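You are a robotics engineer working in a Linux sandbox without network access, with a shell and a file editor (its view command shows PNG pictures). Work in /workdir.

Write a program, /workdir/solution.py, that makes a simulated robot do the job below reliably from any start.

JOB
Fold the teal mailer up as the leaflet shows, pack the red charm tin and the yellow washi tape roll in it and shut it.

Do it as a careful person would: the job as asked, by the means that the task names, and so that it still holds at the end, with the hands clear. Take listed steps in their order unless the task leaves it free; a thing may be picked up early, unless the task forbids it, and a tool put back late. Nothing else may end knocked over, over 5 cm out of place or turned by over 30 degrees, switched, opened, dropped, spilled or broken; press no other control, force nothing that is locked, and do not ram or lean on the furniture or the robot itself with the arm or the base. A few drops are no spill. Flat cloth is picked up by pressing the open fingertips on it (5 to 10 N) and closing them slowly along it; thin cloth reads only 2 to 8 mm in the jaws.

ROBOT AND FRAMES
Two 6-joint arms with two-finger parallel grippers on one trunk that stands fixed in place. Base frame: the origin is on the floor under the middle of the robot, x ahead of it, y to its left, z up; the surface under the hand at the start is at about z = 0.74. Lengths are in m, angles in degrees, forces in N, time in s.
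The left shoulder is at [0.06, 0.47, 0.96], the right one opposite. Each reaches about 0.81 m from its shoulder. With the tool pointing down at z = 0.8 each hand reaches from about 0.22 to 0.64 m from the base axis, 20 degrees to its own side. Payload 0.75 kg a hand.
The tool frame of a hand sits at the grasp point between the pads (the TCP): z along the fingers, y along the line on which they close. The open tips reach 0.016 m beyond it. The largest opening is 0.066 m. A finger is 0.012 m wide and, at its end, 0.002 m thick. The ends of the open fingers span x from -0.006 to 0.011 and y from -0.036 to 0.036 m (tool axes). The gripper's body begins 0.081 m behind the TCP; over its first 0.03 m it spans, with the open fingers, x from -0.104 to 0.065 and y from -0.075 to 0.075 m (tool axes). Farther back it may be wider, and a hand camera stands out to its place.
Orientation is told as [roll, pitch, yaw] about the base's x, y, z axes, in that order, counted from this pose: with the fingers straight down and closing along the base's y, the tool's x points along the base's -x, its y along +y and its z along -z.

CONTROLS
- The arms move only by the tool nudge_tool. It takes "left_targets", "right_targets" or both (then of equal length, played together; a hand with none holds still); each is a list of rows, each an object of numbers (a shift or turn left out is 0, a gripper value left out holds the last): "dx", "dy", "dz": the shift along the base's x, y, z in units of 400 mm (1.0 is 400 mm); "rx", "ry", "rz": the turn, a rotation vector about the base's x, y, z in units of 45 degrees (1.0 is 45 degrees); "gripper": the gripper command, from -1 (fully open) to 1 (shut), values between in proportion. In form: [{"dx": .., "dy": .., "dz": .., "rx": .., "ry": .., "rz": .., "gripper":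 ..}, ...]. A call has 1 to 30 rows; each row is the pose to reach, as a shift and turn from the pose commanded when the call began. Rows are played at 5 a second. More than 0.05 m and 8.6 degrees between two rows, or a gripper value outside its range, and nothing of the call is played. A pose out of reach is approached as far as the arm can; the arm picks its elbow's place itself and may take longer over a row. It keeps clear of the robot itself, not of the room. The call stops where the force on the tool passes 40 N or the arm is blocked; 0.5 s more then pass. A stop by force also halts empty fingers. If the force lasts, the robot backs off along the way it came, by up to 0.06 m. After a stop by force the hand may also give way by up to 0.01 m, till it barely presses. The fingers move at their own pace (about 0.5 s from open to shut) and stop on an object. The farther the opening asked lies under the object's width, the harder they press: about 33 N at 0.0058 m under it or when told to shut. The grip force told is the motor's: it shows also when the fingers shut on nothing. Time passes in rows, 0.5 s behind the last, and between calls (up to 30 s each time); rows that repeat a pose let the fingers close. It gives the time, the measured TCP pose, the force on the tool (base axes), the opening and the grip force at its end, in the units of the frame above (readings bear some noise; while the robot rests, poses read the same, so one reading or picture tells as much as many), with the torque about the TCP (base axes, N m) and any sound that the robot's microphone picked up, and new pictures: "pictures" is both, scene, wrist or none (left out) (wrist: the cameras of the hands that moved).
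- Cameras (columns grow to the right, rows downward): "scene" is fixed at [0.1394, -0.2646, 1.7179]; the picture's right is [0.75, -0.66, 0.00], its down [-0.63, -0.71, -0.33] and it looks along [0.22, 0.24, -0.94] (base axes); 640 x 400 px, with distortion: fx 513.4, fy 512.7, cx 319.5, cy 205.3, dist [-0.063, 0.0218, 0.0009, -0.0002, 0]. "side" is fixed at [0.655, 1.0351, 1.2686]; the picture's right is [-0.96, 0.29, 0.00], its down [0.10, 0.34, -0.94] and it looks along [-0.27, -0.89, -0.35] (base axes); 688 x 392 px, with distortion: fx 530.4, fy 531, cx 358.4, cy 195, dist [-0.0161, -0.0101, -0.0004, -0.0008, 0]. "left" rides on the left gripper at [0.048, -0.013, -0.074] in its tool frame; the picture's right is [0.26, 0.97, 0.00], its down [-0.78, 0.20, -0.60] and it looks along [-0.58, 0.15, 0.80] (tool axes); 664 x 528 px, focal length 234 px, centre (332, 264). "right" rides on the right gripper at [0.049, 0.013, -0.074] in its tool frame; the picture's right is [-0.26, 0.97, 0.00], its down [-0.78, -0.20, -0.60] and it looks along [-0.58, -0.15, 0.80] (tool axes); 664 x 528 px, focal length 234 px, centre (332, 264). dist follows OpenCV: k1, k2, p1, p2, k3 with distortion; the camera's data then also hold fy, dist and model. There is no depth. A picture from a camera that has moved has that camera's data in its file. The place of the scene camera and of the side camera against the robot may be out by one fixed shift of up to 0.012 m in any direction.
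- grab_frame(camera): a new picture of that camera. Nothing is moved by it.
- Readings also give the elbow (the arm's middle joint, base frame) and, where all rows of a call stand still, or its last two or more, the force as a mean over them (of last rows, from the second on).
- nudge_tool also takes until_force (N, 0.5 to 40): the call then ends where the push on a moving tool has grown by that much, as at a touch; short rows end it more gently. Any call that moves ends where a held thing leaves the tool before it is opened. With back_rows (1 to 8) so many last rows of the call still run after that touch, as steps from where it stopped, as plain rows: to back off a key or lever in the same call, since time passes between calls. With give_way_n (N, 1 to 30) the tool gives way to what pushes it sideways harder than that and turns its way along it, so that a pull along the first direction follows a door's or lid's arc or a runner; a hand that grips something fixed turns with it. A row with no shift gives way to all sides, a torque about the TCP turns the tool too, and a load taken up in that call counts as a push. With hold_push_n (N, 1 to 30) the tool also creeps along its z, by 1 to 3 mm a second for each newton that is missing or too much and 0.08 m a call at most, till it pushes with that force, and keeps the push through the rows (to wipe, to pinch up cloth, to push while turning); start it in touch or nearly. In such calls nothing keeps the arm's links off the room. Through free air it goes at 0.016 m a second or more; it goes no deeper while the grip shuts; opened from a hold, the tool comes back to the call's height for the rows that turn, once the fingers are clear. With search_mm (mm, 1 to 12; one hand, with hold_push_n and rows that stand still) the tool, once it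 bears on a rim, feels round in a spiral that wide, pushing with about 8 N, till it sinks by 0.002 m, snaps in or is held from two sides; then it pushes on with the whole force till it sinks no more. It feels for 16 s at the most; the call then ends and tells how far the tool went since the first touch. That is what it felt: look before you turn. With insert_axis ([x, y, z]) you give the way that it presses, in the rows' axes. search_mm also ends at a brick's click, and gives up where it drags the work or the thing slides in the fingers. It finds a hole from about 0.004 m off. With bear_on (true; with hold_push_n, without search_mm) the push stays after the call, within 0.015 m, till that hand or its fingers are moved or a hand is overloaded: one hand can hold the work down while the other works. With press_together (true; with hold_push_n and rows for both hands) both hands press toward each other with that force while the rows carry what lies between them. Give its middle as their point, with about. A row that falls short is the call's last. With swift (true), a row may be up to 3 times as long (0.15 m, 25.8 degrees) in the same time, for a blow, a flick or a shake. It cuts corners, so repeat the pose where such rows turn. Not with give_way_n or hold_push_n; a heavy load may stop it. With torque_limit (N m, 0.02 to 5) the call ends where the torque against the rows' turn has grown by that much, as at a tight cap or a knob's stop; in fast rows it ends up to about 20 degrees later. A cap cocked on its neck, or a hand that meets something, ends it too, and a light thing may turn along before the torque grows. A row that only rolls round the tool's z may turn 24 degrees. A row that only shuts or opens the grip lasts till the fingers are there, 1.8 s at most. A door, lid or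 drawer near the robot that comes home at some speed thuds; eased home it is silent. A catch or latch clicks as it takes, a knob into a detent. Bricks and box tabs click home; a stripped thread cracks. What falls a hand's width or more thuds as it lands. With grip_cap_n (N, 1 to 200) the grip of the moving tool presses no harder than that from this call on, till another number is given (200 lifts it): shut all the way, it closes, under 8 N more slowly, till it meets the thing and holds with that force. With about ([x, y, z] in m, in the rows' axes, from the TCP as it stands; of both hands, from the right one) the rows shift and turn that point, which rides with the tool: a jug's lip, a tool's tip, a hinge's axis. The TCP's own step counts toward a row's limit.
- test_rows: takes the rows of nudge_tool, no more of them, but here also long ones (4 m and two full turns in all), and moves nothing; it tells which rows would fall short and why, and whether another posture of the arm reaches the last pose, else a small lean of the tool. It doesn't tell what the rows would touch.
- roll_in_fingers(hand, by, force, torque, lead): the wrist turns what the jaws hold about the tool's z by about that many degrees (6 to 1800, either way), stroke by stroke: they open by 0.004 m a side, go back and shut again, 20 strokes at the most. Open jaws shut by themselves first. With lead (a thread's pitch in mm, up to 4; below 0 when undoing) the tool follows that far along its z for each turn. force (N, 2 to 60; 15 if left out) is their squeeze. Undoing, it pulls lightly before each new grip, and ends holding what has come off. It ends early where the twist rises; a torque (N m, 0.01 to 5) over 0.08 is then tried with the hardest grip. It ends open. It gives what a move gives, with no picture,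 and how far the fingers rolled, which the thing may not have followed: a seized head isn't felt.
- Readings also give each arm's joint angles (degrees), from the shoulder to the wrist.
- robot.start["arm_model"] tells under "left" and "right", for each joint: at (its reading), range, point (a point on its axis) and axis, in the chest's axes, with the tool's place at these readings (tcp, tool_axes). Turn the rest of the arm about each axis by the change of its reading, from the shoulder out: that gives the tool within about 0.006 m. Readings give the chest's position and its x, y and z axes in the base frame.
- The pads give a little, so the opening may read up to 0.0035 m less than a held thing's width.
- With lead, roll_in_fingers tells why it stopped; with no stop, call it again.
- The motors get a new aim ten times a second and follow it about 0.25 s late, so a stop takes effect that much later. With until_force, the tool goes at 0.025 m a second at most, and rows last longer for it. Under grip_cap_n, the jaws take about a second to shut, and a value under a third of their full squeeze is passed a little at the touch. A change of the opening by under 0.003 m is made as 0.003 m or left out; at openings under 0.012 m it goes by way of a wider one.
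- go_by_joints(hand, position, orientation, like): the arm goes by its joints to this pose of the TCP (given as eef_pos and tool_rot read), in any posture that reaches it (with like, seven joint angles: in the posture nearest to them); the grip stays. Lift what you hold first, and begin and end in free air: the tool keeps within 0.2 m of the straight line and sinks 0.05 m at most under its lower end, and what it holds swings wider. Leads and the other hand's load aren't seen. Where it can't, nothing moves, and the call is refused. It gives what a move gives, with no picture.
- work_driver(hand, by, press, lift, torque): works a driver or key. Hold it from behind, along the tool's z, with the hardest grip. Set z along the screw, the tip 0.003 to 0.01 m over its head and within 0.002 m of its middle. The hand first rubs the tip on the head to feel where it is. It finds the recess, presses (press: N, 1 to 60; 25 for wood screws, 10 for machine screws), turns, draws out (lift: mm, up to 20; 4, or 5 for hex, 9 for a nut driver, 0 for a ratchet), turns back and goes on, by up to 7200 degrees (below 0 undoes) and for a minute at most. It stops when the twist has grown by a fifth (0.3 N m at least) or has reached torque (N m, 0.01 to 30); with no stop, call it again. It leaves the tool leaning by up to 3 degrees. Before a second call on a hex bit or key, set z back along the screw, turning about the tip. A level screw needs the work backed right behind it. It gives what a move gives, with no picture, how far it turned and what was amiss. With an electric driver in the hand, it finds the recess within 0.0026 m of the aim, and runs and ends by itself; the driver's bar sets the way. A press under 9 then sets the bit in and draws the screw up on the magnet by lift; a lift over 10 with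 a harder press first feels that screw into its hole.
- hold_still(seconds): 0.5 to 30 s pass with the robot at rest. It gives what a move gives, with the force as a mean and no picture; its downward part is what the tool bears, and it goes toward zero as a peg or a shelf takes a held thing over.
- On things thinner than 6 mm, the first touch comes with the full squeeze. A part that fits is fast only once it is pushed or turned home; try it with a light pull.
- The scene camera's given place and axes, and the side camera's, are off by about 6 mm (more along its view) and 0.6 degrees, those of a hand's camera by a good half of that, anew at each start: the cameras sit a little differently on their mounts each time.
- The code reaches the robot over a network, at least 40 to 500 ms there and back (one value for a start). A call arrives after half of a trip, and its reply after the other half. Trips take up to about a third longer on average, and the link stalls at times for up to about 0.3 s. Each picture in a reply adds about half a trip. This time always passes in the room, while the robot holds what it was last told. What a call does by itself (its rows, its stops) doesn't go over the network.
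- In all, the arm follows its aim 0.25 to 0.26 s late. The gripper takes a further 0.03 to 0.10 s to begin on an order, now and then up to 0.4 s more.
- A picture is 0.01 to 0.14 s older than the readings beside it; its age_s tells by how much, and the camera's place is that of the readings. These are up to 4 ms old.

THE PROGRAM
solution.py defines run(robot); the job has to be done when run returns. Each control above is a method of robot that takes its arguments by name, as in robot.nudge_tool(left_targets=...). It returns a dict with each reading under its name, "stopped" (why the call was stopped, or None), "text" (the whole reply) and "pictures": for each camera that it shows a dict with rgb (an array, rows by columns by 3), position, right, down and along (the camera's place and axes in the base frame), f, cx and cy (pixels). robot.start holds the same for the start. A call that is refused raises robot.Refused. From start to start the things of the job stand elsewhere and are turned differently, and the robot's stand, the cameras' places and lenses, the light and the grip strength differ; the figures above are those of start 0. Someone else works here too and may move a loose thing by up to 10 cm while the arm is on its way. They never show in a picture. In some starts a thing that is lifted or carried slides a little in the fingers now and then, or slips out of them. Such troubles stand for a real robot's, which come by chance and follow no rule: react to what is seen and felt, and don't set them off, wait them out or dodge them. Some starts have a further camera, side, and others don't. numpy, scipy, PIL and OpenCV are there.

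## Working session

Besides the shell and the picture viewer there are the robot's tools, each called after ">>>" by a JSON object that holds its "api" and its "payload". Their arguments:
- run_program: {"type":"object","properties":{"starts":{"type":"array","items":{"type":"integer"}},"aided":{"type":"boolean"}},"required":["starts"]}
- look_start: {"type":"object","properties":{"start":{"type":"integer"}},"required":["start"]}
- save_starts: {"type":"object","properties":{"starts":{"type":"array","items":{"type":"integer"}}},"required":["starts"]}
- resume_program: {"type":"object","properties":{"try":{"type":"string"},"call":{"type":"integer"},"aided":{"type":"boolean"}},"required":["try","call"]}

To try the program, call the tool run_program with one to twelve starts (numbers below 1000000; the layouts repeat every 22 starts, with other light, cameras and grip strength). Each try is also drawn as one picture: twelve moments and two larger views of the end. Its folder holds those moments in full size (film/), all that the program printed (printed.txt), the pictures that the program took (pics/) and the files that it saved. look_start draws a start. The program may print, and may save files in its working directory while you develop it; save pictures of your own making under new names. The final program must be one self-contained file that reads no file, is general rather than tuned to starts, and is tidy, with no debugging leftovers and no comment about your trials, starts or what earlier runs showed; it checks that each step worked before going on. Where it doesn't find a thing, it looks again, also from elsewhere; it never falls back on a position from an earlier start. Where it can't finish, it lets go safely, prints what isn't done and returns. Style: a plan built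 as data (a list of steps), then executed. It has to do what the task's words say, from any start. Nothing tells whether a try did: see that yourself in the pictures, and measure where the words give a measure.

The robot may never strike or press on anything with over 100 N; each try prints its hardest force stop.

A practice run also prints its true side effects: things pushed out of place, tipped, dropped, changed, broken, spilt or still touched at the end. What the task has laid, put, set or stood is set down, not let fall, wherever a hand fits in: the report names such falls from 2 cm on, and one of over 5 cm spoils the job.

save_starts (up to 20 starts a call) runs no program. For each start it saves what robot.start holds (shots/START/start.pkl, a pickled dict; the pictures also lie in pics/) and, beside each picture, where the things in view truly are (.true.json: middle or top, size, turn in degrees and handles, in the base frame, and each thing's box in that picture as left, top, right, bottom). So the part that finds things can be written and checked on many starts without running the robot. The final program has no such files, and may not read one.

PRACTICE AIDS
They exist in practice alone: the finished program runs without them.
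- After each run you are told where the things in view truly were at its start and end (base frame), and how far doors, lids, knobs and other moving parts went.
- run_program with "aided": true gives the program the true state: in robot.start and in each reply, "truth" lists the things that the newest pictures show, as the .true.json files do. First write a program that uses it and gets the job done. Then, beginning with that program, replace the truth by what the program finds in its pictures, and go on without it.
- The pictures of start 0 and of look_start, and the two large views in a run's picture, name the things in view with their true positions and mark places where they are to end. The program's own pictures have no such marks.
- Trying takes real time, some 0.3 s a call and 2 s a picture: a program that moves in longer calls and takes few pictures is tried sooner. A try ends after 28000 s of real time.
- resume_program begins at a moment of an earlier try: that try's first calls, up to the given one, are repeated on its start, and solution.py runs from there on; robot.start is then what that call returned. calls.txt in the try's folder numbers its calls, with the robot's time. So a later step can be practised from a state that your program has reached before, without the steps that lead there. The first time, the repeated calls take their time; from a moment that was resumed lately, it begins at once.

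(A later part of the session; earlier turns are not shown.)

```bash
cd /workdir; cat lib4.py
```

```text
import numpy as np, cv2, pickle, time, os, re
from scipy.spatial.transform import Rotation as Rot
np.set_printoptions(precision=1, suppress=True, linewidth=200)
R0=np.diag([-1.,1.,-1.])
X,Y,Z=np.eye(3)
def rot(ax,deg): return Rot.from_rotvec(np.asarray(ax,float)*np.radians(deg)).as_matrix()
def rpy2R(r): return Rot.from_euler('xyz',r,degrees=True).as_matrix()@R0
def cs(a): return np.cos(np.radians(a))
def sn(a): return np.sin(np.radians(a))
SIDES=('left','right'); SGN={'left':1,'right':-1}
TIP=np.array([0.002,0,0.016])
SH={'left':np.array([0.06,0.47,0.96]),'right':np.array([0.06,-0.47,0.96])}
L1,L2,L3=0.3059,0.3003,0.1997
KP=np.array([78,180,300,50,80,15.])
def ik(h,p,R,near=None,flip=None):
    w=p-L3*R[:,2]-SH[h]; az=np.arctan2(w[1],w[0]); r=np.hypot(w[0],w[1]); d=min(np.linalg.norm(w),L1+L2-1e-6)
    a=np.arctan2(r,w[2])-np.arccos((L1**2+d**2-L2**2)/(2*L1*d))
    b=np.arctan2(r,w[2])+np.arccos((L2**2+d**2-L1**2)/(2*L2*d))
    q2=np.degrees(a)-11.31; q4=np.degrees(b)-q2
    F=rot(Z,np.degrees(az))@rot(Y,np.degrees(b))
    q5,q6,q7=Rot.from_matrix(F.T@R).as_euler('ZYZ',degrees=True); s=-SGN[h]
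    q=np.array([s*np.degrees(az),q2,q4,s*q5,q6,s*q7])
    if near is None:
        return (q*[1,1,1,1,-1,1]+[0,0,0,180,0,180]+180)%360-180 if flip or (flip is None and abs(q[3])>150) else q
    c=[near+(x-near+180)%360-180 for x in (q,q*[1,1,1,1,-1,1]+[0,0,0,180,0,180])]
    return min(c,key=lambda x:np.abs(x-near).sum())
def chain(h,q):
    s=-SGN[h]; A=rot(Z,s*q[0]); y=A[:,1]; o=SH[h]
    e=o+A@rot(Y,q[1]+11.31)@Z*L1; F=A@rot(Y,q[1]+q[2]); w=e+F[:,2]*L2
    G=F@rot(Z,s*q[3]); H=G@rot(Y,q[4]); R=H@rot(Z,s*q[5])
    return np.array([s*Z,y,y,s*F[:,2],G[:,1],s*H[:,2]]),np.array([o,o,e,w,w,w]),w+L3*R[:,2],R
def fk(h,q): return chain(h,q)[2:]
def torques(h,q,at,F,M=(0,0,0)):
    ax,pt,p,R=chain(h,q); return np.cross(ax,p+R@at-pt)@F+ax@np.array(M,float)
def slack(h,q):
    """each joint's sag under the arm's weight and its dead band (degrees)"""
    ax,pt,p,R=chain(h,q); t=lambda arm: (np.cross(arm,-Z)*ax).sum(1)
    e,w,z=t(pt[2]-pt),t(pt[3]-pt),t(R[:,2]*0.1)
    sag=e*[0,2.09,0,0,0,0]+w*[0,1.48,1.59,0,0,0]+z*[0,2.1,1.26,5.07,2.44,0]
    return sag,np.array([0.14,0.28+0.45*sag[1],0.37,0.19,0.22,0.15])
SHORT={'front wall':'F','back wall':'B','lid':'Lid','tuck flap':'T','left front ear':'eLF','right front ear':'eRF','left back ear':'eLB','right back ear':'eRB','left outer wall':'oL','left wall top':'tL','left inner wall':'iL','right outer wall':'oR','right wall top':'tR','right inner wall':'iR','left lid wing':'wL','right lid wing':'wR'}
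def ori(lean_az,lean,spin=0):
    return rot(rot(Z,lean_az)@Y,lean)@rot(Z,spin)@R0
def slerp(Ra,Rb,t): return Rot.from_rotvec(t*Rot.from_matrix(Rb@Ra.T).as_rotvec()).as_matrix()@Ra
def W(p,R,g=None,y=0,F=(0,0,0),M=(0,0,0)):
    """waypoint: tip (mm), axes, grip command, finger offset (mm), force and moment exerted"""
    return dict(p=np.array(p,float),R=R,g=g,y=y,F=np.array(F,float),M=np.array(M,float))
def opening(mm): return 1-mm/33
class Bot:
    def __init__(s,robot):
        s.r=robot; s.last=robot.start; s.truth={}; s.note(s.last); s.log=[]
        s.variant=int(os.getcwd().split('start')[-1].split('_')[0])//22
        s.off={h:np.zeros(3) for h in SIDES}; s.cmd={}; s.aim={}; s.q={}; s.dir={}; s.load={}
        for h in SIDES: s.resync(h,sag=True)
        if os.path.exists('/workdir/resume.pkl') and robot.start['clock']>0:
            st=pickle.load(open('/workdir/resume.pkl','rb'))
            for k,v in st.items(): setattr(s,k,v)
            s.note(s.last)
        else: s.frame(); s.n=0
        s.hist={}
    def keep(s):
        s.n+=1
        s.hist[s.n]=pickle.loads(pickle.dumps({k:getattr(s,k) for k in ('off','cmd','aim','q','dir','o','M','n','truth','load')}))
        s.log.append({h:dict(qc=ik(h,*s.cmd[h],s.qm(h)),q=s.qm(h),f=s.last[h+'_wrist_force'],m=s.last[h+'_moment']) for h in SIDES})
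        pickle.dump(s.hist,open('hist.pkl','wb')); pickle.dump(s.log,open('log.pkl','wb'))
    def resync(s,h,sag=False):
        s.aim[h]=(s.pos(h),s.R(h)); s.q[h]=s.qm(h); s.dir[h]=np.zeros(6); s.load[h]=np.zeros(9)
        s.cmd[h]=fk(h,s.q[h]-slack(h,s.q[h])[0]) if sag else s.aim[h]
    def home(s,h,p,R,load=None,flip=None):
        q=ik(h,p,R,flip=flip); sag,band=slack(h,q); dr=np.clip((q-s.qm(h))/0.5,-1,1); pc,Rc=fk(h,q-sag+band*dr)
        rpy=Rot.from_matrix(Rc@R0).as_euler('xyz',degrees=True)
        s.note(s.r.go_by_joints(hand=h,position=list(map(float,pc)),orientation=rpy.tolist(),like=np.insert(q,2,0).tolist()))
        s.aim[h]=(p,R); s.q[h]=q; s.dir[h]=dr; s.load[h]=np.zeros(9) if load is None else load; s.cmd[h]=(pc,Rc); s.keep()
        if np.abs(s.qm(h)-q).max()>3: print('posture',h,q,s.qm(h))
    def settle(s,h,d):
        """shift the aim by d (mm) to where contact holds the hand; the command stays"""
        s.aim[h]=(s.aim[h][0]+s.M@d/1000,s.aim[h][1]); s.q[h]=ik(h,*s.aim[h],s.q[h])
    def jump(s,h,w,flip=None):
        p,R,ld=s.pose(h,w); q=ik(h,p,R,flip=flip)
        if np.abs(q-s.q[h])[[3,5]].max()>100:
            wrist=np.array([0.34,SGN[h]*0.3,1.12]); high=ik(h,wrist+L3*R0[:,2],R0)
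            for t in (s.q[h],q):
                k=np.r_[high[:3],t[3],np.clip(t[4],-25,25),t[5]]; s.home(h,*fk(h,k),flip=k[4]<0)
        s.home(h,p,R,ld,flip)
    def qm(s,h): return ik(h,s.pos(h),s.R(h),np.array(s.last[h+'_joint angles'])[[0,1,3,4,5,6]])
    def frame(s):
        m=s.truth['teal mailer']; s.o=np.array(m['centre'][:2]+[0.74]); s.M=rot(Z,(m['yaw']+180)%180-90)
    def note(s,rep):
        if 'left_eef_pos' in rep: s.last=rep
        s.fresh=[]
        for t in rep.get('truth',[]) or []:
            s.truth[t['name']]=t; s.fresh.append(t['name'])
    def ang(s,k): return next(s.truth['teal mailer '+n]['now'] for n in SHORT if SHORT[n]==k)
    def pos(s,h): return np.array(s.last[h+'_eef_pos'])
    def R(s,h): return rpy2R(s.last[h+'_tool_rot'])
    def tip(s,h,y=0): return s.M.T@(s.pos(h)+s.R(h)@(TIP+[0,y/1000,0])-s.o)*1000-s.off[h]
    def lag(s,h): return s.M.T@(s.pos(h)+s.R(h)@TIP-s.aim[h][0]-s.aim[h][1]@TIP)*1000
    def force(s,h):
        """force exerted, from the joints' deflection"""
        q=s.qm(h); sag,band=slack(h,q); tau=KP*np.radians(ik(h,*s.cmd[h],q)+sag-band*s.dir[h]-q)
        J=np.array([torques(h,q,s.load[h][6:] if s.load[h][8] else TIP,e) for e in np.eye(3)]).T; w=1/(KP*band)
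        return s.M.T@np.linalg.lstsq(J*w[:,None],tau*w,rcond=None)[0]
    def pose(s,h,w):
        R=s.M@w['R']; at=TIP+[0,w['y']/1000,0]
        return s.o+s.M@(w['p']+s.off[h])/1000-R@at,R,np.r_[s.M@w['F'],s.M@w['M'],at]
    def show(s,tag='',hands=SIDES):
        m=s.truth['teal mailer']
        seen=s.__dict__.setdefault('seen',{}); ch=[n for n in sorted(s.fresh) if n[12:] in SHORT and abs(s.truth[n]['now']-seen.get(n,0))>1.5]
        a=' '.join(f"{SHORT[n[12:]]}={s.truth[n]['now']:.0f}" for n in ch); seen.update({n:s.truth[n]['now'] for n in ch})
        d=s.M.T@(np.array(m['centre'])-s.o)*1000
        I=lambda v:','.join(f'{x:.0f}' for x in np.round(v)+0)
        t=' '.join(f"{h[0]}:e({I(s.lag(h))}) F({I(s.force(h))}){np.linalg.norm(s.last[h+'_wrist_force']):.0f}" for h in hands)
        print(f"{s.n} {tag}|{t}|{I(d)} y{(m['yaw']+180)%180-90-np.degrees(np.arctan2(s.M[1,0],s.M[0,0])):.0f}"+(f" t{m['tilt']}" if m['tilt'] else '')+f"|{a}")
    def play(s,paths,**kw):
        n=max(len(p) for p in paths.values())
        paths={h:p+[p[-1]]*(n-len(p)) for h,p in paths.items()}
        for i in range(0,n,30):
            k2=dict(kw); rows={}; new={}; each={h:[] for h in paths}
            if i+30<n: k2.pop('pictures',None)
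            for h,path in paths.items():
                q,dr=s.q[h],s.dir[h]; p0,Ra=s.cmd[h]; out=[]; run=0; low=99; ld=s.load[h]; bend=np.degrees(torques(h,q,ld[6:],ld[:3],ld[3:6])/KP)
                for p,R,g,ld in path[i:i+30]:
                    q1=ik(h,p,R,q); bend1=np.degrees(torques(h,q1,ld[6:],ld[:3],ld[3:6])/KP)
                    dr=np.clip(dr+(q1-q+0.2*(bend1-bend))/0.12,-1,1); q,bend=q1,bend1
                    sag,band=slack(h,q); low=min(low,abs(q[4]))
                    pc,Rc=fk(h,q-sag+band*dr+bend)
                    row=dict(zip(('dx','dy','dz','rx','ry','rz'),map(float,np.r_[(pc-p0)/0.4,Rot.from_matrix(Rc@Ra.T).as_rotvec(degrees=True)/45])))
                    if g is not None: row['gripper']=float(g)
                    out.append(row); each[h].append((q,dr,(pc,Rc),(p,R),ld))
                if low<10: print('  ! singular',h,low)
                rows[h+'_targets']=out; new[h]=(q,dr,(pc,Rc),(p,R),ld,run)
            rep=s.r.nudge_tool(**rows,**k2); s.note(rep)
            bad=None
            for l in rep['text'].split('\n'):
                if 'reach' in l or 'sound' in l or 'heard' in l or 'click' in l: print('  !',l[:150])
                if 'out of reach' in l: bad=int(re.search(r'row (\d+)',l).group(1))
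            for h in paths: s.q[h],s.dir[h],s.cmd[h],s.aim[h],s.load[h]=new[h][:5] if bad is None else each[h][bad-1]
            if rep['stopped']:
                print('  STOPPED',str(rep['stopped'])[:90])
                for h in SIDES: s.resync(h,sag=True)
            if rep['stopped'] and 'left the tool' in str(rep['stopped']):
                s.keep(); k=i+int(re.search(r'row (\d+)',str(rep['stopped'])).group(1))
                return s.play({h:p[k-1:] for h,p in paths.items()},**kw)
            if rep['stopped'] or bad: s.keep(); break
            s.keep()
        return rep
    def go(s,step=25,astep=6,fstep=3,rest=1,**kw):
        tg={h:kw.pop(h) for h in SIDES if h in kw}
        tg={h:(t if isinstance(t,list) else [t]) for h,t in tg.items()}
        N=max(len(t) for t in tg.values()); tg={h:t+[t[-1]]*(N-len(t)) for h,t in tg.items()}
        paths={h:[] for h in tg}; cur={h:(*s.aim[h],s.load[h]) for h in tg}
        for k in range(N):
            nxt={h:s.pose(h,t[k]) for h,t in tg.items()}
            n=int(np.ceil(max(max(np.linalg.norm(nxt[h][0]-cur[h][0])*1000/step,np.degrees(Rot.from_matrix(nxt[h][1]@cur[h][1].T).magnitude())/astep,np.linalg.norm((nxt[h][2]-cur[h][2])[:3]*[1,1,0.5])/fstep,0.5) for h in tg)))
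            for h,t in tg.items():
                (p0,Ra,la),(p,R,lb)=cur[h],nxt[h]; at=lb[6:]
                for j in range(1,n+1):
                    a=j/n; Rj=slerp(Ra,R,a); paths[h].append(((p0+Ra@at)*(1-a)+(p+R@at)*a-Rj@at,Rj,t[k]['g'],np.r_[(la*(1-a)+lb*a)[:6],at]))
                cur[h]=nxt[h]
        return s.play({h:p+[p[-1]]*rest for h,p in paths.items()},**kw)
    def wait(s,t):
        s.note(s.r.hold_still(seconds=t)); s.keep()
    def snap(s,cam):
        s.note(s.r.grab_frame(camera=cam)); s.keep()
    def park(s):
        for h in SIDES: s.home(h,np.array([0.33,SGN[h]*0.25,0.95]),R0)
```

```bash
cd /workdir; cat steps.py
```

```text
def lean(h,az,tilt,spin=0):
    """rail in the plane of the lean when spin=0"""
    return ori(az,tilt,(az-90*SGN[h]+180)%360-180+spin)
def V(*a): return np.array(a,float)
def other(h): return 'left' if h=='right' else 'right'
def yaw_of(b): return np.degrees(np.arctan2(b.M[1,0],b.M[0,0]))
def aimed(b,h,y=0): return b.M.T@(b.aim[h][0]+b.aim[h][1]@(TIP+[0,y/1000,0])-b.o)*1000-b.off[h]
def shift(b,h,d,g=None): return W(aimed(b,h)+d,b.M.T@b.aim[h][1],g)
def rise(b,hands=SIDES,dz=60): b.go(**{h:shift(b,h,Z*dz) for h in hands},rest=0)
def touch(b,**w):
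    """set the fingertips down on their waypoints and learn their height there"""
    b.go(**{h:{**t,'p':t['p']+Z*10,'F':np.zeros(3)} for h,t in w.items()},step=15,rest=0)
    b.go(**{h:{**t,'p':t['p']-Z*1,'F':-5*Z} for h,t in w.items()},step=4)
    for h,t in w.items():
        b.off[h][2]+=b.tip(h,t['y'])[2]-t['p'][2]; b.settle(h,b.tip(h,t['y'])-aimed(b,h,t['y']))
def drag(b,x,y,yaw,flat=False,N=8):
    b.frame(); d=b.M.T@(V(x,y,0.74)-b.o)*1000; da=yaw-yaw_of(b)
    spots=[(-30,170),(0,170),(35,170)]+flat*[(0,120),(35,120),(85,115),(180,108)]
    def room(h,p):
        ends=[b.o+b.M@q/1000 for q in (p,rot(Z,da)@p+d)]
        return min(min(e[0]-0.26,0.57-np.linalg.norm((e-SH[h])[:2]),np.linalg.norm((e-SH[h])[:2])-0.28) for e in ends)
    P={h:max((V(u,SGN[h]*v,3) for u,v in spots),key=lambda p:room(h,p)) for h in SIDES}
    R={h:rot(Z,-np.clip(yaw_of(b)+da/2,-10,10))@lean(h,SGN[h]*90,5) for h in SIDES}
    for h in SIDES: b.jump(h,W(P[h]+Z*80,R[h]))
    touch(b,**{h:W(P[h],R[h],1) for h in SIDES})
    P={h:b.tip(h) for h in SIDES}; n=int(max(np.linalg.norm(d)/20,abs(da)/8))+1
    at=lambda h,t: rot(Z,da*t)@P[h]+d*t
    def fr(h,t):
        v=at(h,t+0.01)-at(h,t); return 0.3*N*v/np.linalg.norm(v)-N*Z
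    b.go(**{h:[W(P[h],R[h],1,F=-N*Z)]+[W(at(h,t),rot(Z,da*t)@R[h],1,F=fr(h,t)) for t in np.linspace(0,1,n+1)] for h in SIDES},step=12,rest=2); b.show('drag')
    b.go(**{h:W(b.tip(h),rot(Z,da)@R[h],1,F=-2*Z) for h in SIDES},rest=0)
    rise(b); b.snap('scene'); b.frame(); print('at',b.o[:2]*1000,yaw_of(b))
class Holder:
    def __init__(s,b,h,p,R,N=11,g=1,up=25):
        s.b,s.h,s.p,s.R,s.N,s.g=b,h,V(*p),R,N,g
        b.jump(h,W(s.p+Z*up,R)); touch(b,**{h:W(s.p,R,g)}); s.p=b.tip(h)
    def __call__(s,f=np.zeros(3),k=0.8): return {s.h:W(s.p,s.R,s.g,F=V(-f[0]*k,-f[1]*k,-s.N))}
    def release(s):
        s.b.go(**{s.h:[W(s.p,s.R,s.g,F=-3*Z),W(s.p+Z*12,s.R,s.g)]},step=8,rest=0)
def lift_edge(b,h,c,az,r,R,H,fa,ft,key,goals=(12,24,36),need=8):
    c=V(*c,0); d=rot(Z,az)@X; y=33*np.sign(R[:,1]@d)
    rad=lambda a: d*cs(a)+Z*sn(a)
    tan=lambda a: -d*sn(a)+Z*cs(a)
    b.jump(h,W(c+d*(r+9)+Z*40,R,-1,y)); b.go(**{h:W(c+d*(r+9)+Z*25,R,-1,y)},**H(),rest=0)
    for k in range(3):
        touch(b,**{h:W(c+d*(r+9),R,-1,y)})
        b.go(**{h:W(c+d*r,R,-1,y,F=-d*fa-4*Z)},**H(-d*(fa+1),1),step=4,rest=2); b.show('pre')
        t=b.tip(h,y); c1=t-d*r; c1[2]=0; a=0
        for goal in goals:
            f=fa*-rad((a+goal)/2)+min(goal/18,1)*ft*tan(goal)
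            b.go(**{h:W(c1+r*rad(goal),R,-1,y,F=f)},**H(f),step=4)
            t=b.tip(h,y)-c1; a=np.degrees(np.arctan2(t[2],t@d))
        b.show(f'a {a:.0f} r {np.hypot(t[2],t@d):.0f}',[h])
        b.go(**{h:[W(c1+r*rad(a)+d*10,R,-1,y),W(c+d*(r+15)+Z*25,R,-1,y)]},**H(),step=8); b.show('rest',[])
        if sum(b.ang(k) for k in key.split('+'))>need: break
def push_over(b,h,c,az,r,R,H,ft,top,key,rr=42):
    c=V(*c,1.5); d=rot(Z,az)@X; y=33*np.sign(R[:,1]@d)
    rad=lambda a: d*cs(a)+Z*sn(a)
    tan=lambda a: -d*sn(a)+Z*cs(a)
    b.go(**{h:[W(c+d*(r+12)+Z*20,R,-1,y),W(c+d*(r+10)+Z*4,R,-1,y),W(c+d*(r-5)+Z*4,R,-1,y,F=-d*2),W(c+rr*rad(25),R,-1,y,F=-d*ft*0.6)]},**H(-d*ft*0.6),step=6); b.show('under',[h])
    for a in (50,75,100,125,top):
        f=tan(a)*ft*(0.3+0.7*a/150)
        b.go(**{h:W(c+rr*rad(a-3),R,-1,y,F=f)},**H(f),step=8); b.show(f'push {a}')
    b.wait(10); b.show('held',[h])
    b.go(**{h:[W(c+rr*rad(a),R,-1,y) for a in (125,100,75)]},**H(),step=10); b.show('back',[])
S=np.diag([1.,-1,1])
def for_hand(h,w):
    """waypoints are written for the left hand and mirrored for the right"""
    if isinstance(w,list): return [for_hand(h,x) for x in w]
    return w if h=='left' else dict(p=S@w['p'],R=S@w['R']@S,g=w['g'],y=-w['y'],F=S@w['F'],M=-S@w['M'])
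def moved(w,d,**k): return {**w,'p':w['p']+V(*d),**k}
def holding(b,h,N=11):
    H=Holder.__new__(Holder); H.b,H.h,H.p,H.R,H.N,H.g=b,h,aimed(b,h),b.M.T@b.aim[h][1],N,1
    return H
def ear_point(su,wall,e,rho=40,z=None,**k):
    p=V(56.5,85,1.5)+rot(-Y,wall)@V(np.interp(e,[0,85,136],[22 if su>0 else 14,18 if su>0 else 16,12]) if z is None else z,rho*cs(e),rho*sn(e)); t=np.clip(e/140,0,1)
    R=lean('left',102+14*t,np.interp(e,[0,85,136],[52,44,47]),3*t) if su>0 else lean('left',96-8*t,41,32*t)
    return W(p*[su,1,1],R,1,**k)
def ear(b,h,su,H):
    key='e'+h[0].upper()+'FB'[su>0]; wall=b.ang('FB'[su>0]); m=lambda w: for_hand(h,w)
    w=ear_point(su,wall,-35,44)
    b.jump(h,m(moved(w,(0,45,30),g=None))); b.go(**{h:m([moved(w,(0,30,10)),w])},**H(),step=12,rest=0)
    ws=m([ear_point(su,min(wall+e/10,87),e,F=V(-su*cs(e),-sn(e),-0.7*(e>90))*(0.5+1.7*e/134)) for e in (0,30,60,85,110,138)])
    b.go(**{h:ws[:4]},**H(ws[3]['F']),step=9); b.show('mid',[h])
    b.go(**{h:ws[4:]},**H(ws[-1]['F']),step=9); b.show('in',[h]); b.wait(3.5)
    w=ear_point(su,85,60,z=16)
    b.go(**{h:m([ear_point(su,85,100,z=12),w,moved(w,(0,35,30))])},**H(),step=12); b.show(key,[]); assert b.ang(key)>60
def ears(b,h):
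    o=other(h); so=SGN[o]; b.snap('scene'); b.frame()
    H=Holder(b,o,(-10,so*15,3),lean(o,so*100,24,180),up=90)
    for su in (1,-1): ear(b,h,su,H)
    return H
def side_lift(b,h,H):
    m=lambda w: for_hand(h,w); c=V(-10,150.5,0); r=61; R=ori(90,12); y=33
    rad=lambda a: V(0,cs(a),sn(a)); tan=lambda a: V(0,-sn(a),cs(a))
    b.jump(h,m(W(c+Y*(r+9)+Z*40,R,-1,y))); b.go(**{h:m(W(c+Y*(r+9)+Z*25,R,-1,y))},**H(),rest=0)
    touch(b,**{h:m(W(c+Y*(r+9),R,-1,y))}); fa=8; ft=2.5
    w=m(W(c+Y*r,R,-1,y,F=-Y*fa-4*Z)); b.go(**{h:w},**H(w['F']*1.1,1),step=4,rest=2); b.show('pre')
    t=b.tip(h,w['y'])*[1,SGN[h],1]; c1=V(t[0],t[1]-r,0); a=0
    for goal in (12,24,36,50):
        w=m(W(c1+r*rad(goal),R,-1,y,F=-fa*rad((a+goal)/2)*(1-goal/120)+min(goal/18,1)*ft*tan(goal)))
        b.go(**{h:w},**H(w['F']),step=4)
        t=b.tip(h,w['y'])*[1,SGN[h],1]-c1; a=np.degrees(np.arctan2(t[2],t[1])); b.show(f'a {a:.0f} r {np.hypot(t[2],t[1]):.0f}',[h])
    b.go(**{h:m([W(c1+r*rad(a)+Y*10,R,-1,y),W(c+Y*(r+20)+Z*60,R,-1,y)])},**H(),step=10); b.show('rest',[])
def ear_grip(B,e,g,tilt=43,r=28,d=31,**k):
    A=rot(-Y,B)@rot(-X,e); t=rot(Z,-tilt)
    return W(V(56.5,-85,1.5)+A@V(r,-d,0),A@t@np.array([[0,0,-1.],[-1,0,0],[0,1,0]]),g,**k)
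def back_over(b):
    h='right'; b.snap('scene'); b.frame(); b.off[h][:]=0
    B0=b.ang('B')+6; e0=b.ang('eRB')-5; w=ear_grip(B0,e0,opening(36)); back=-w['R'][:,2]
    b.jump(h,{**w,'p':w['p']+back*70},True); b.go(right=[{**w,'p':w['p']+back*50},w],step=12); b.show('at',[h])
    b.go(right=[{**w,'g':1}]*4); b.show('grip %.1f'%(b.last['right_width']*1000),[h])
    d=b.M.T@(V(0.412,0,0.74)-b.o)*1000
    def held(B,e,d): M=min(0.1+(B-60)*0.0025,0.35); return moved(ear_grip(B,e,1,M=(0,-M,0),F=(0,0,-M/0.113)),d)
    b.go(right=[held(70,10,0*d),moved(ear_grip(72,10,1),Z*2),moved(ear_grip(72,10,1),d+Z*2),held(75,8,d)],step=12,astep=5); b.show('carried',[h])
    for seg in (((95,0),(120,-10),(135,-18),(151,-25)),):
        b.go(right=[held(B,e,d) for B,e in seg],astep=5); b.show(f'p{seg[-1][0]} %.1f'%(b.last['right_width']*1000),[h])
    b.wait(10); b.show('held',[h])
    b.go(right=[moved(ear_grip(B,e,1),d) for B,e in ((135,-18),(115,-5),(92,8))],astep=6); b.show('up',[h])
    w=moved(ear_grip(92,8,1),d); b.go(right=[{**w,'g':opening(30)}]*3); b.go(right=shift(b,h,-w['R'][:,2]*70)); b.snap('scene'); b.show('end',[])
def front_wall(b):
    h='right'; b.frame()
    H=Holder(b,'left',(5,68,3),lean('left',86,39,22),up=70)
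    lift_edge(b,h,(-56.5,42),180,58.5,rot(X,18)@ori(180,12,90),H,8,3.5,'F')
    push_over(b,h,(-56.5,20),180,58.5,rot(X,15)@ori(180,22,90),H,6,155,'F')
    rise(b,[h],60); H.release(); b.go(left=shift(b,'left',V(0,80,70)),right=shift(b,h,V(30,-200,30))); b.snap('scene'); b.show('end',[]); assert b.ang('F')>70 and b.truth['teal mailer']['centre'][2]<0.745
def erect(b,h,H):
    m=lambda w: for_hand(h,w); R=ori(90,15)
    b.jump(h,m(W((-100,75,100),R))); w=m(W((-65,60,42),R,1,F=X*2.5))
    b.go(**{h:m([W((-100,60,42),R,1),W((-85,60,42),R,1)])},**H(),step=14,rest=0); b.go(**{h:w},**H(w['F']),step=6,rest=2); b.show('F in',[h])
    b.go(**{h:m([W((-85,65,45),R,1),W((-80,170,110),R,1)])},**H(),step=20,rest=0); b.show('F',[])
    R=ori(80,35,50); b.jump(h,m(W((105,175,125),R)))
    b.go(**{h:m([W((112,112,120),R,1),W((40,108,122),R,1,F=-X)])},**H(),step=12,rest=2); b.show('B in',[h])
    b.go(**{h:m([W((75,112,122),R,1),W((75,190,135),R,1)])},**H(),step=20,rest=0); b.show('B',[])
def side_R(tilt): return rot(-Y,np.interp(tilt,[0,10,20,30,45],[22,21,16,10,0]))@ori(90,tilt,np.interp(tilt,[8,20,35,45],[0,22,22,0]))
def strip_point(a,r,tilt,gap,finger,f=0,u=-15):
    return W(V(u,88.2+r*cs(a),1.5+r*sn(a)),ori(90,tilt),opening(gap),finger*gap/2,F=V(0,-sn(a),cs(a))*f)
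def roll_point(beta,s,tilt,u,outer=89.7,f=0):
    p=V(u,82,60.6)+rot(X,beta)@V(0,1.5,s); R=side_R(tilt); gap=np.clip((outer-p[1])/R[1,1],0,66)
    return W(p,R,opening(gap),-gap/2,F=f*V(0,-cs(beta),-sn(beta))*[1,0,1])
ROLL=[(75,36,48,-22),(90,38,41,-20),(105,42,33,-17),(120,46,24,-13),(135,49,14,-12),(148,51,5,-11),(158,52,0,-10)]
def side_up(b,h,H):
    m=lambda w: for_hand(h,w)
    b.go(**{h:m([strip_point(10,140,42,66,1),strip_point(1.2,136,42,66,1)])},**H(),step=12,rest=0)
    for seg in (((1.5,115,42,66),(5,98,42,66)),((15,86,42,66),(40,82,40,60)),((70,80,38,50),(98,80,38,40))):
        ws=m([strip_point(*p,1,1+p[0]/100) for p in seg]); b.go(**{h:ws},**H(ws[-1]['F']),step=9); b.show(f'u{seg[-1][0]}',[h])
    b.wait(2)
    b.go(**{h:m([strip_point(a,r,42,50,1) for a,r in ((70,85),(45,95),(30,140))])},**H(),step=14,rest=0); b.show('rest',[])
def side_roll(b,h,H):
    m=lambda w: for_hand(h,w)
    b.go(**{h:m([strip_point(36,125,50,66,-1),strip_point(42,95,50,66,-1)])},**H(),step=14,rest=0)
    ws=m([strip_point(a,80,50,66,-1,1+a/100,u) for a,u in ((55,-17),(80,-20),(105,-24))]); b.go(**{h:ws},**H(ws[-1]['F']),step=8); b.show('over',[h])
    for p in ROLL:
        w=m(roll_point(*p,f=2.5)); b.go(**{h:w},**H(),step=5,astep=3); b.show(f'r{p[0]} %.0f z%.0f'%(b.last[h+'_width']*1000,b.tip(h,w['y'])[2]),[h])
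        assert np.abs(b.lag(h)).max()<18
        if p[0]==120:
            H.release(); o=other(h); b.go(**{o:[shift(b,o,V(0,SGN[o]*25,75)),shift(b,o,V(0,SGN[o]*140,90))]},rest=0); H=dict
def side_click(b,h):
    m=lambda w: for_hand(h,w); R=side_R(0)
    for gap in (20,13,6):
        b.go(**{h:m(W((-10,min(89.7-gap/2,85),11),R,opening(gap)))},astep=2,rest=2); b.show(f'v{gap} %.1f %.0fN z%.0f'%(b.last[h+'_width']*1000,b.last[h+'_grasp_force'],b.tip(h)[2]),[h])
    b.go(**{h:[shift(b,h,0*Z,opening(g)) for g in (12,18,18)]}); b.go(**{h:shift(b,h,Z*65)}); b.snap('scene'); b.frame(); b.show('out',[])
    seat(b,h)
def seat(b,h):
    m=lambda w: for_hand(h,w); R=side_R(42); w=W((-25,59,55),R,1)
    b.go(**{h:m([moved(w,(0,5,35)),moved(w,(0,0,8))])},rest=0)
    b.go(**{h:m(moved(w,(0,0,0),F=-Z*12))},step=4,rest=3); b.show(f'z{b.tip(h)[2]:.1f}',[h])
    b.go(**{h:m([moved(w,(0,0,25)),W((-25,170,110),R,1)])},rest=0)
def side(b,h):
    o=other(h); so=SGN[o]; b.snap('scene'); b.frame()
    H=Holder(b,o,(-6,so*13,3),lean(o,so*100,24,180),up=90)
    side_lift(b,h,H); side_up(b,h,H); side_roll(b,h,H); side_click(b,h)
BOX={'B':88,'F':89,'eLF':90,'eLB':90,'eRF':90,'eRB':90,'oL':90,'tL':81,'iL':99,'oR':90,'tR':81,'iR':99}
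def lid_point(L,a,w,d,off=0):
    """a point of the left wing: a along the lid, d from the wing's crease, off from its outer face"""
    return V(58.5,0,60.5)+rot(-Y,L-2)@V(-d*sn(w)+off*cs(w),77+d*cs(w)+off*sn(w),a)
def wing_point(w,L=0,a=27,d=30,**k):
    t=np.clip(w/148,0,1)
    return W(lid_point(L,a,w,d,3.5),lean('left',54+62*t,64,26+8*t),1,**k)
def wing(b,h,H,top=150,hold=5):
    key='w'+h[0].upper(); m=lambda w: for_hand(h,w); w=wing_point(-25,0,d=32)
    b.jump(h,m(moved(w,(15,70,15),g=None))); b.go(**{h:m([moved(w,(10,45,8)),w])},**H(),step=12,rest=0)
    ws=m([wing_point(e,L,F=V(-cs(e),-sn(e),0)*(0.7+3.5*e/150)) for e,L in ((0,0),(30,4),(60,4),(90,0),(120,-4),(top,-8))])
    for seg in (ws[:2],ws[2:4],ws[4:]):
        b.go(**{h:seg},**H(seg[-1]['F']),step=8); b.show('w',[h])
    b.wait(hold); b.show('held',[h]); w=wing_point(55)
    b.go(**{h:m([wing_point(110,-3),wing_point(80),w,moved(w,(-5,50,15)),moved(w,(-20,90,60))])},**H(),step=12); b.snap('scene'); b.show(key,[])
def floor_holder(b,o):
    so=SGN[o]; b.snap('scene'); b.frame()
    return Holder(b,o,(-6,so*13,3),lean(o,so*100,24,180),up=90)
def leave(b,H):
    H.release(); o=H.h; b.go(**{o:[shift(b,o,V(0,SGN[o]*10,75)),shift(b,o,V(-20,SGN[o]*20,95)),shift(b,o,V(-40,SGN[o]*170,110))]},rest=0)
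def carry(b,h,x,y,yaw):
    m=lambda w: for_hand(h,w); b.snap('scene'); b.frame(); R=side_R(0); b.off[h][:]=0
    b.jump(h,m(W((-25,85,100),R))); b.go(**{h:m([W((-18,85,80),R,opening(34)),W((-5,85,38),R,opening(34))])},step=12)
    w=m(W((-5,85,38),R,1)); b.go(**{h:[w]*3}); A=rot(Z,yaw-yaw_of(b)); d=b.M.T@(V(x,y,0.74)-b.o)*1000
    b.go(**{h:W(A@w['p']+d,A@w['R'],1)},step=12,astep=3); b.go(**{h:[shift(b,h,0*Z,opening(30))]*3}); b.go(**{h:[shift(b,h,V(-15,0,55)),shift(b,h,V(-30,SGN[h]*90,75))]})
    b.snap('scene'); b.frame(); print('at',b.o[:2]*1000,yaw_of(b))
def tuck_point(L,T,s,off=0): return V(56.5,0,60.5)+rot(-Y,L)@(Z*109.8+rot(-Y,T)@V(off,0,s))
def tuck_grip(L,T,g,psi=25,s=25,v=52,**k):
    A=rot(-Y,L+T); z=-A@V(0,cs(psi),sn(psi)); x=-A@V(0,sn(psi),-cs(psi))
    return W(tuck_point(L,T,s)+Y*v,np.c_[x,np.cross(z,x),z],g,**k)
def local(b,p): return b.M.T@(V(*p)-b.o)*1000
def roomy(b,h,ws):
    """the waypoint that keeps the wrist joints farthest from their ends"""
    return min(ws,key=lambda w:np.abs(ik(h,*b.pose(h,w)[:2],flip=False)[[3,5]]).max())
def pack(b,h,name):
    b.snap('scene'); b.frame(); t=b.truth[name]; p=local(b,t['centre']); p[2]=5; R=ori(180,12,180); b.off[h][:]=0
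    if 'tin' in name:
        w=roomy(b,h,[W(p,rot(Z,t['yaw']-yaw_of(b)+k)@R,-1) for k in (0,180)]); to=V(4,-22,8.5); loose=57
    else:
        w=roomy(b,h,[W(p-rot(Z,k)@Y*20,rot(Z,k)@R,opening(24)) for k in (0,45,-45,90,-90)]); to=V(4,23,8.5); loose=18
    b.jump(h,moved(w,Z*60,g=None),False); b.go(**{h:[moved(w,Z*30),w]},step=10,rest=2); b.show('at',[h])
    b.go(**{h:[{**w,'g':1}]*3}); b.go(**{h:moved(w,Z*85,g=1)}); print('held',b.last[h+'_width'])
    high=W(to+V(-12,0,85),R,1); b.go(**{h:[{**high,'p':high['p']+V(0,SGN[h]*130,0)},high]},step=30,astep=8,rest=0)
    b.go(**{h:[W(to+Z*15,R,1),W(to,R,1,F=-2*Z)]},step=10,rest=2); b.show('down',[h])
    b.go(**{h:[W(to,R,opening(loose))]*3}); b.go(**{h:[W(to+V(-5,0,30),R),W(to+V(-18,0,85),R),W(to+V(-30,SGN[h]*170,95),R)]},step=15,rest=0)
    b.snap('scene'); print(name,local(b,b.truth[name]['centre']))
def tuck(b,h):
    m=lambda w: for_hand(h,w); b.snap('scene'); b.frame(); L0=b.ang('B')+b.ang('Lid')-90
    grip=lambda L,T,g,**k: tuck_grip(L,T,g,22,27,**k); w=grip(L0,0,opening(40)); back=-w['R'][:,2]
    b.jump(h,m(moved(w,back*70,g=None)),False); b.go(**{h:m([moved(w,back*50),w])},step=12); b.go(**{h:m([{**w,'g':1}]*4)}); b.show('grip',[h])
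    for L,T,f in ((7,30,1),(5,60,4),(0,90,7),(-4,112,8)): b.go(**{h:m(grip(L,T,1,F=-Z*f))},astep=5); b.show(f'T{T}',[h])
    b.wait(3); w=grip(2,66,1); b.go(**{h:m([grip(0,90,1,F=-Z*3),w])}); b.go(**{h:m([{**w,'g':opening(30)}]*3)})
    b.go(**{h:m([moved(w,-w['R'][:,2]*60,g=None),moved(w,(-30,140,20),g=None)])}); b.snap('scene'); b.show('tuck',[])
def tin_holder(b,o):
    so=SGN[o]; b.snap('scene'); b.frame(); b.off[o][:]=0; p=local(b,b.truth['red charm tin']['centre']); R=ori(so*168,20,so*172); p=V(p[0]-2,p[1]+5,21)
    b.jump(o,W((-30,so*170,105),R),False); b.go(**{o:[W((-30,p[1],100),R,1),W(p+V(-8,0,40),R,1)]},rest=0)
    touch(b,**{o:W(p,R,1)}); H=holding(b,o,13); H.p=b.tip(o); return H
def tin_leave(b,H):
    o=H.h; H.release(); b.go(**{o:[shift(b,o,V(-12,0,35)),shift(b,o,V(-30,0,70)),shift(b,o,V(-35,SGN[o]*190,80))]},rest=0)
def ridge(L,T,s1=28,s2=34,v=30,side=18):
    """jaws astride the crease between lid and tuck: the front finger on the tuck, the rear one on the lid"""
    a=tuck_point(L,T,s1,1.5)+V(1.5,v,1.5); c=tuck_point(L,0,-s2,1.5)+V(1.5,v,1.5); d=c-a; gap=np.linalg.norm(d)
    return a,c,gap,np.degrees(np.arctan2(d[2],d[0]))
def ridge_R(tilt,side=18): return rot(-Y,tilt)@rot(-X,side)@ori(0,0,-90)
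def on_ridge(p,tilt,gap,finger,**k): return W(p,ridge_R(tilt),opening(gap),finger*gap/2,**k)
def astride(L,T,f=2.5,s1=32,s2=44,bias=-8):
    a,c,gap,t=ridge(L,T,s1,s2); return on_ridge((a+c)/2,t+bias,gap,0,F=-Z*f)
def close(b,h):
    m=lambda w: for_hand(h,w); b.snap('scene'); b.frame(); b.off[h][:]=0; T0=b.ang('T'); L0=b.ang('B')+b.ang('Lid')-90
    on=lambda L,T,f=0,t=-3: on_ridge(ridge(L,T,32)[0],t,62,-1,F=-Z*f); w=on(L0,T0)
    b.jump(h,m(moved(w,(-30,90,50),g=None))); b.go(**{h:m([moved(w,(-10,10,35)),moved(w,(0,0,8))])},step=15,rest=0); b.snap(h)
    b.go(**{h:m([on(L,T,0.5+L/30,t) for L,T,t in ((10,T0+8,-3),(25,T0+15,-3),(40,78,-6),(52,78,-12))])},step=8); b.show('L52',[h]); b.snap(h)
    for L,T in ((53,85),(54,100),(54,116),(62,116),(70,112)): b.go(**{h:m(astride(L,T))},step=6,astep=4); b.show(f'L{L} T{T} %.0f'%(b.last[h+'_width']*1000),[h])
    b.snap(h); b.snap('side')
    top=lambda L,t,g,f: on_ridge(ridge(L,90,32,44)[1],t,g,1,F=-Z*f)
    for p in ((72,2,50,3),(76,-4,64,3),(86,0,66,4),(93,0,66,7)): b.go(**{h:m(top(*p))},step=6,astep=4); b.show(f'top{p[0]}',[h])
    b.wait(6); b.go(**{h:m([moved(top(90,0,60,0),(0,0,25)),moved(top(90,0,60,0),(0,150,110))])}); b.wait(3); b.snap('scene'); b.show('end',[]); b.wait(20); b.snap('scene'); b.show('later',[])
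```

```bash
cd /workdir; cat old/e13.py; echo ------; cat old/e24.py; echo -----; cat e35.py e36.py; echo ----; cat res.py mont.py; cat shots/0/pics/*scene.true.json | head -c 3500
```

```text
def back_wall(b):
    h='right'
    H=Holder(b,'left',(-17,0,3),lean('left',95,35,-160))
    lift_edge(b,h,(80,-85),-90,52,0,H,6,1.7,'eRB')
    c=V(56.5,0,1.5); rad=lambda a: X*cs(a)+Z*sn(a); tan=lambda a: -X*sn(a)+Z*cs(a)
    R=lambda a: ori(-90,48+min(a,90)/15,min(a,90)); y=-33
    b.jump(h,W((88,-165,25),R(0),-1,y)); touch(b,right=W((88,-150,0),R(0),-1,y))
    b.go(right=[W((88,-150,5),R(0),-1,y),W((90,-130,4),R(0),-1,y),W((96,-100,3.5),R(0),-1,y,F=(0,1,0)),W((98,-70,5),R(0),-1,y,F=(0,4,1))],**H(Y*4),step=8); b.show('wedge')
    for a in (20,40,60,80,100):
        f=tan(a)*min(1+a/25,4)
        b.go(right=W(c+42*rad(a-4)-Y*68,R(a),-1,y,F=f),**H(f),step=8,astep=5); b.show(f'b{a}',[h])
        if a>30 and b.ang('B')<a-25: return
    b.wait(2); b.snap('side')
    b.go(right=[W(c+42*rad(70)-Y*68,R(70),-1,y),W(c+42*rad(42)-Y*72,R(45),-1,y),W(c+42*rad(42)+V(0,-160,30),R(45),-1,y)],**H(),step=14); b.show('out',[])
    rise(b,['left'],30); b.go(left=shift(b,'left',V(-10,150,60)),right=shift(b,h,V(0,-30,40))); b.snap('scene'); drag(b,0.32,-0.05,-26)
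    H=Holder(b,'left',(-25,105,3),lean('left',90,48,-90))
    R=lean(h,-25,50); v=35
    b.go(right=shift(b,h,V(0,-90,30))); b.jump(h,W((150,-190,90),R,1)); b.go(right=[W((175,-130,25),R,1),W((165,0,20),R,1),W(c+48*rad(40)+Y*v,R,1)],**H(),step=14); b.show('behind')
    for a in (70,90,110,130,150):
        f=tan(a)*(2+(a-50)/30)-Z*(a>80)*1.5
        b.go(right=W(c+48*rad(a-4)+Y*v,R,1,F=f),**H(f),step=8); b.show(f'd{a}')
    b.wait(4); b.snap('side'); b.show('held')
    b.go(right=[W(c+48*rad(a)+Y*v,R,1) for a in (120,90,60)],**H(),step=10); b.snap('scene'); b.show('back',[])
def run(robot):
    b=Bot(robot); b.park(); b.snap('scene')
    drag(b,0.33,0.02,-5,True)
    back_wall(b)
------
def run(robot):
    b=Bot(robot)
    rise(b,['right'],40); front_wall(b)
    H=ears(b,'right'); H.release(); rise(b,['left'],90); b.go(left=shift(b,'left',V(0,160,0)))
    H=ears(b,'left'); b.go(left=shift(b,'left',V(0,40,50)),**H()); erect(b,'left',H); side_lift(b,'left',H); side_up(b,'left',H); side_roll(b,'left',H)
    H.release(); rise(b,['right'],80); b.go(right=shift(b,'right',V(0,-120,0))); b.show('free',['left'])
    side_click(b,'left'); b.snap('scene'); b.snap('left')
    b.go(left=[W((-25,85,25),side_R(0),opening(g)) for g in (12,16,20,25,30,30)]); b.wait(1); b.show('open',[])
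-----
def run(robot):
    b=Bot(robot); b.jump('right',W((-30,-200,130),ori(0,0)))
    H=tin_holder(b,'right'); w=wing_point(-25,0,d=32); b.jump('left',moved(w,(10,45,8))); b.snap('left'); b.snap('side'); print(b.last['left_eef_pos'],b.last['left_tool_rot'])
    b.off['left'][:]=(-8,0,0); wing(b,'left',H); tin_leave(b,H); b.jump('left',W((-30,230,150),ori(0,0)))
    assert b.ang('wL')>78
    close(b,'right')
def run(robot):
    b=Bot(robot); close(b,'right')
----
import pickle,sys
pickle.dump(pickle.load(open(f'/workdir/runs/{sys.argv[1]}/hist.pkl','rb'))[int(sys.argv[2])],open('/workdir/resume.pkl','wb'))
import sys, cv2, numpy as np
def mont(files, out, cols, scale=1.0, labels=None):
    ims=[]
    for i,f in enumerate(files):
        im=cv2.imread(f) if isinstance(f,str) else f
        if im is None: im=np.zeros((100,100,3),np.uint8)
        im=cv2.resize(im,None,fx=scale,fy=scale,interpolation=cv2.INTER_AREA if scale<1 else cv2.INTER_CUBIC)
        if labels: 
            cv2.putText(im,str(labels[i]),(4,18),0,0.6,(0,0,0),3); cv2.putText(im,str(labels[i]),(4,18),0,0.6,(0,255,255),1)
        ims.append(im)
    h=max(i.shape[0] for i in ims); w=max(i.shape[1] for i in ims)
    rows=(len(ims)+cols-1)//cols
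    M=np.zeros((rows*h,cols*w,3),np.uint8)
    for k,im in enumerate(ims):
        M[k//cols*h:k//cols*h+im.shape[0],k%cols*w:k%cols*w+im.shape[1]]=im
    cv2.imwrite(out,M)
if __name__=='__main__':
    out=sys.argv[1]; cols=int(sys.argv[2]); sc=float(sys.argv[3]); fs=sys.argv[4:]
    mont(fs,out,cols,sc,[f.split('/')[-1][:-4] for f in fs])
{"time_s": 0.0, "things": [{"name": "teal mailer", "centre": [0.265, -0.062, 0.741], "size": [0.176, 0.113, 0.003], "yaw": -81.0, "tilt": 0, "foot_top_z": [0.74, 0.743], "box": [244, 207, 350, 308]}, {"name": "red charm tin", "centre": [0.362, -0.361, 0.749], "size": [0.072, 0.048, 0.018], "yaw": -57.0, "tilt": 0, "foot_top_z": [0.74, 0.758]}, {"name": "teal mailer inside", "top": [0.269, -0.061, 0.743], "size": [0.132, 0.086], "yaw": -81.0}, {"name": "yellow washi tape roll", "centre": [0.327, 0.247, 0.748], "size": [0.049, 0.049, 0.016], "yaw": -96.0, "tilt": 0, "foot_top_z": [0.74, 0.756], "box": [211, 117, 236, 142]}, {"name": "teal mailer left back ear", "centre": [0.332, 0.059, 0.741], "handles": [[0.326, 0.078, 0.741]], "moves": "turns", "axis": [0.99, 0.15, 0.0], "pivot": [0.338, 0.035, 0.741], "now": 0.0, "shut_open": [90.0, 0.0], "box": [266, 179, 301, 207]}, {"name": "teal mailer left lid wing", "centre": [0.42, 0.061, 0.741], "handles": [[0.428, 0.083, 0.741]], "moves": "turns", "axis": [0.99, 0.15, 0.0], "pivot": [0.42, 0.039, 0.741], "now": 0.0, "shut_open": [90.0, 0.0], "box": [301, 146, 338, 189]}, {"name": "teal mailer left wall top", "centre": [0.243, 0.087, 0.741], "moves": "turns", "axis": [0.99, 0.15, 0.0], "pivot": [0.243, 0.084, 0.741], "now": 0.0, "shut_open": [90.0, 0.0], "box": [220, 189, 259, 229]}, {"name": "teal mailer left inner wall", "centre": [0.238, 0.119, 0.741], "handles": [[0.235, 0.14, 0.741]], "moves":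 "turns", "axis": [0.99, 0.15, 0.0], "pivot": [0.242, 0.09, 0.741], "now": 0.0, "shut_open": [90.0, 0.0], "box": [200, 174, 256, 228]}, {"name": "teal mailer left outer wall", "centre": [0.247, 0.055, 0.741], "moves": "turns", "axis": [0.99, 0.15, 0.0], "pivot": [0.252, 0.025, 0.741], "now": -0.0, "shut_open": [90.0, 0.0], "box": [221, 190, 282, 250]}, {"name": "teal mailer right back ear", "centre": [0.365, -0.158, 0.741], "handles": [[0.364, -0.178, 0.741]], "moves": "turns", "axis": [-0.99, -0.15, 0.0], "pivot": [0.363, -0.133, 0.741], "now": 0.0, "shut_open": [90.0, 0.0], "box": [350, 240, 384, 276]}, {"name": "teal mailer right wall top", "centre": [0.287, -0.211, 0.741], "moves": "turns", "axis": [-0.99, -0.15, 0.0], "pivot": [0.287, -0.208, 0.741], "now": 0.0, "shut_open": [90.0, 0.0], "box": [338, 283, 377, 329]}, {"name": "teal mailer right inner wall", "centre": [0.292, -0.243, 0.741], "handles": [[0.295, -0.264, 0.741]], "moves": "turns", "axis": [-0.99, -0.15, 0.0], "pivot": [0.288, -0.214, 0.741], "now": 0.0, "shut_open": [90.0, 0.0], "box": [341, 286, 400, 349]}, {"name": "teal mailer right outer wall", "centre": [0.282, -0.179, 0.741], "moves": "turns", "axis": [-0.99, -0.15, 0.0], "pivot": [0.278, -0.149, 0.741], "now": -0.0, "shut_open": [90.0, 0.0], "box": [313, 263, 376, 329]}, {"name": "teal mailer back wall", "centre": [0.35, -0.049, 0.741], "moves": "turns", "axis": [0.15, -0.99, 0.0], "pivot": [0.321, -0.054, 0.741], "now": -0.0, "shut_open": [90.0, 0.0], "box": [283, 187, 368, 262]}, {"name": "teal mailer right lid wing", "centre": [0.449, -0.134, 0.741], "handles": [[0.463, -0.153, 0.741]], "moves": "turns", "axis": [-0.99, -0.15, 0.0], "pivot": [0.443, -0.113, 0.741], "now": 0.0, "shut_open": [90.0, 0.0], "box": [366, 220, 405, 240]}, {"name": "teal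 mailer lid", "centre": [0.433, -0.037, 0.741], "moves": "turns", "axis": [0.15, -0.99, 0.0], "pivot": [0.379, -0.045, 0.741], "now": -0.0, "shut_open": [90.0, 0.0], "box": [305, 152, 392, 236]}]}
```

View /workdir/start0/pics/000_scene.png

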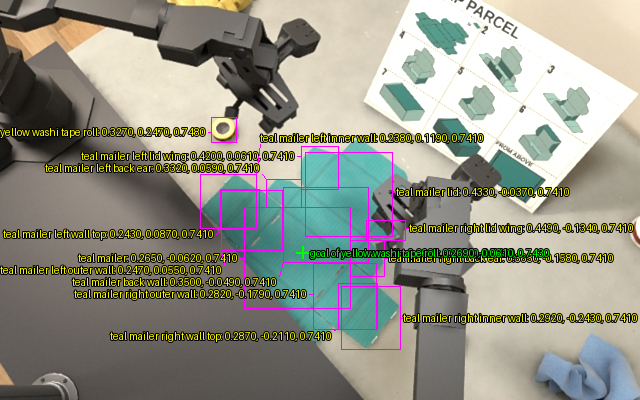

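```bash
cd /workdir; ls v | head -50; ls runs/051_start19/pics | tail -12; python3 - <<'E'
import cv2,glob
im=cv2.imread('shots/0/pics/'+[f.split('/')[-1] for f in glob.glob('shots/0/pics/*scene.png')][0])
cv2.imwrite('v/m.png',cv2.resize(im[0:230,350:620],None,fx=3.5,fy=3.5,interpolation=cv2.INTER_CUBIC))
E
```

```text
a.png
b.png
cal19.pkl
cal41.pkl
cal63.pkl
m.png
mosaic.npy
401_right.json
401_right.png
403_right.json
403_right.png
409_right.json
409_right.png
410_side.json
410_side.png
419_scene.json
419_scene.png
421_scene.json
421_scene.png
```

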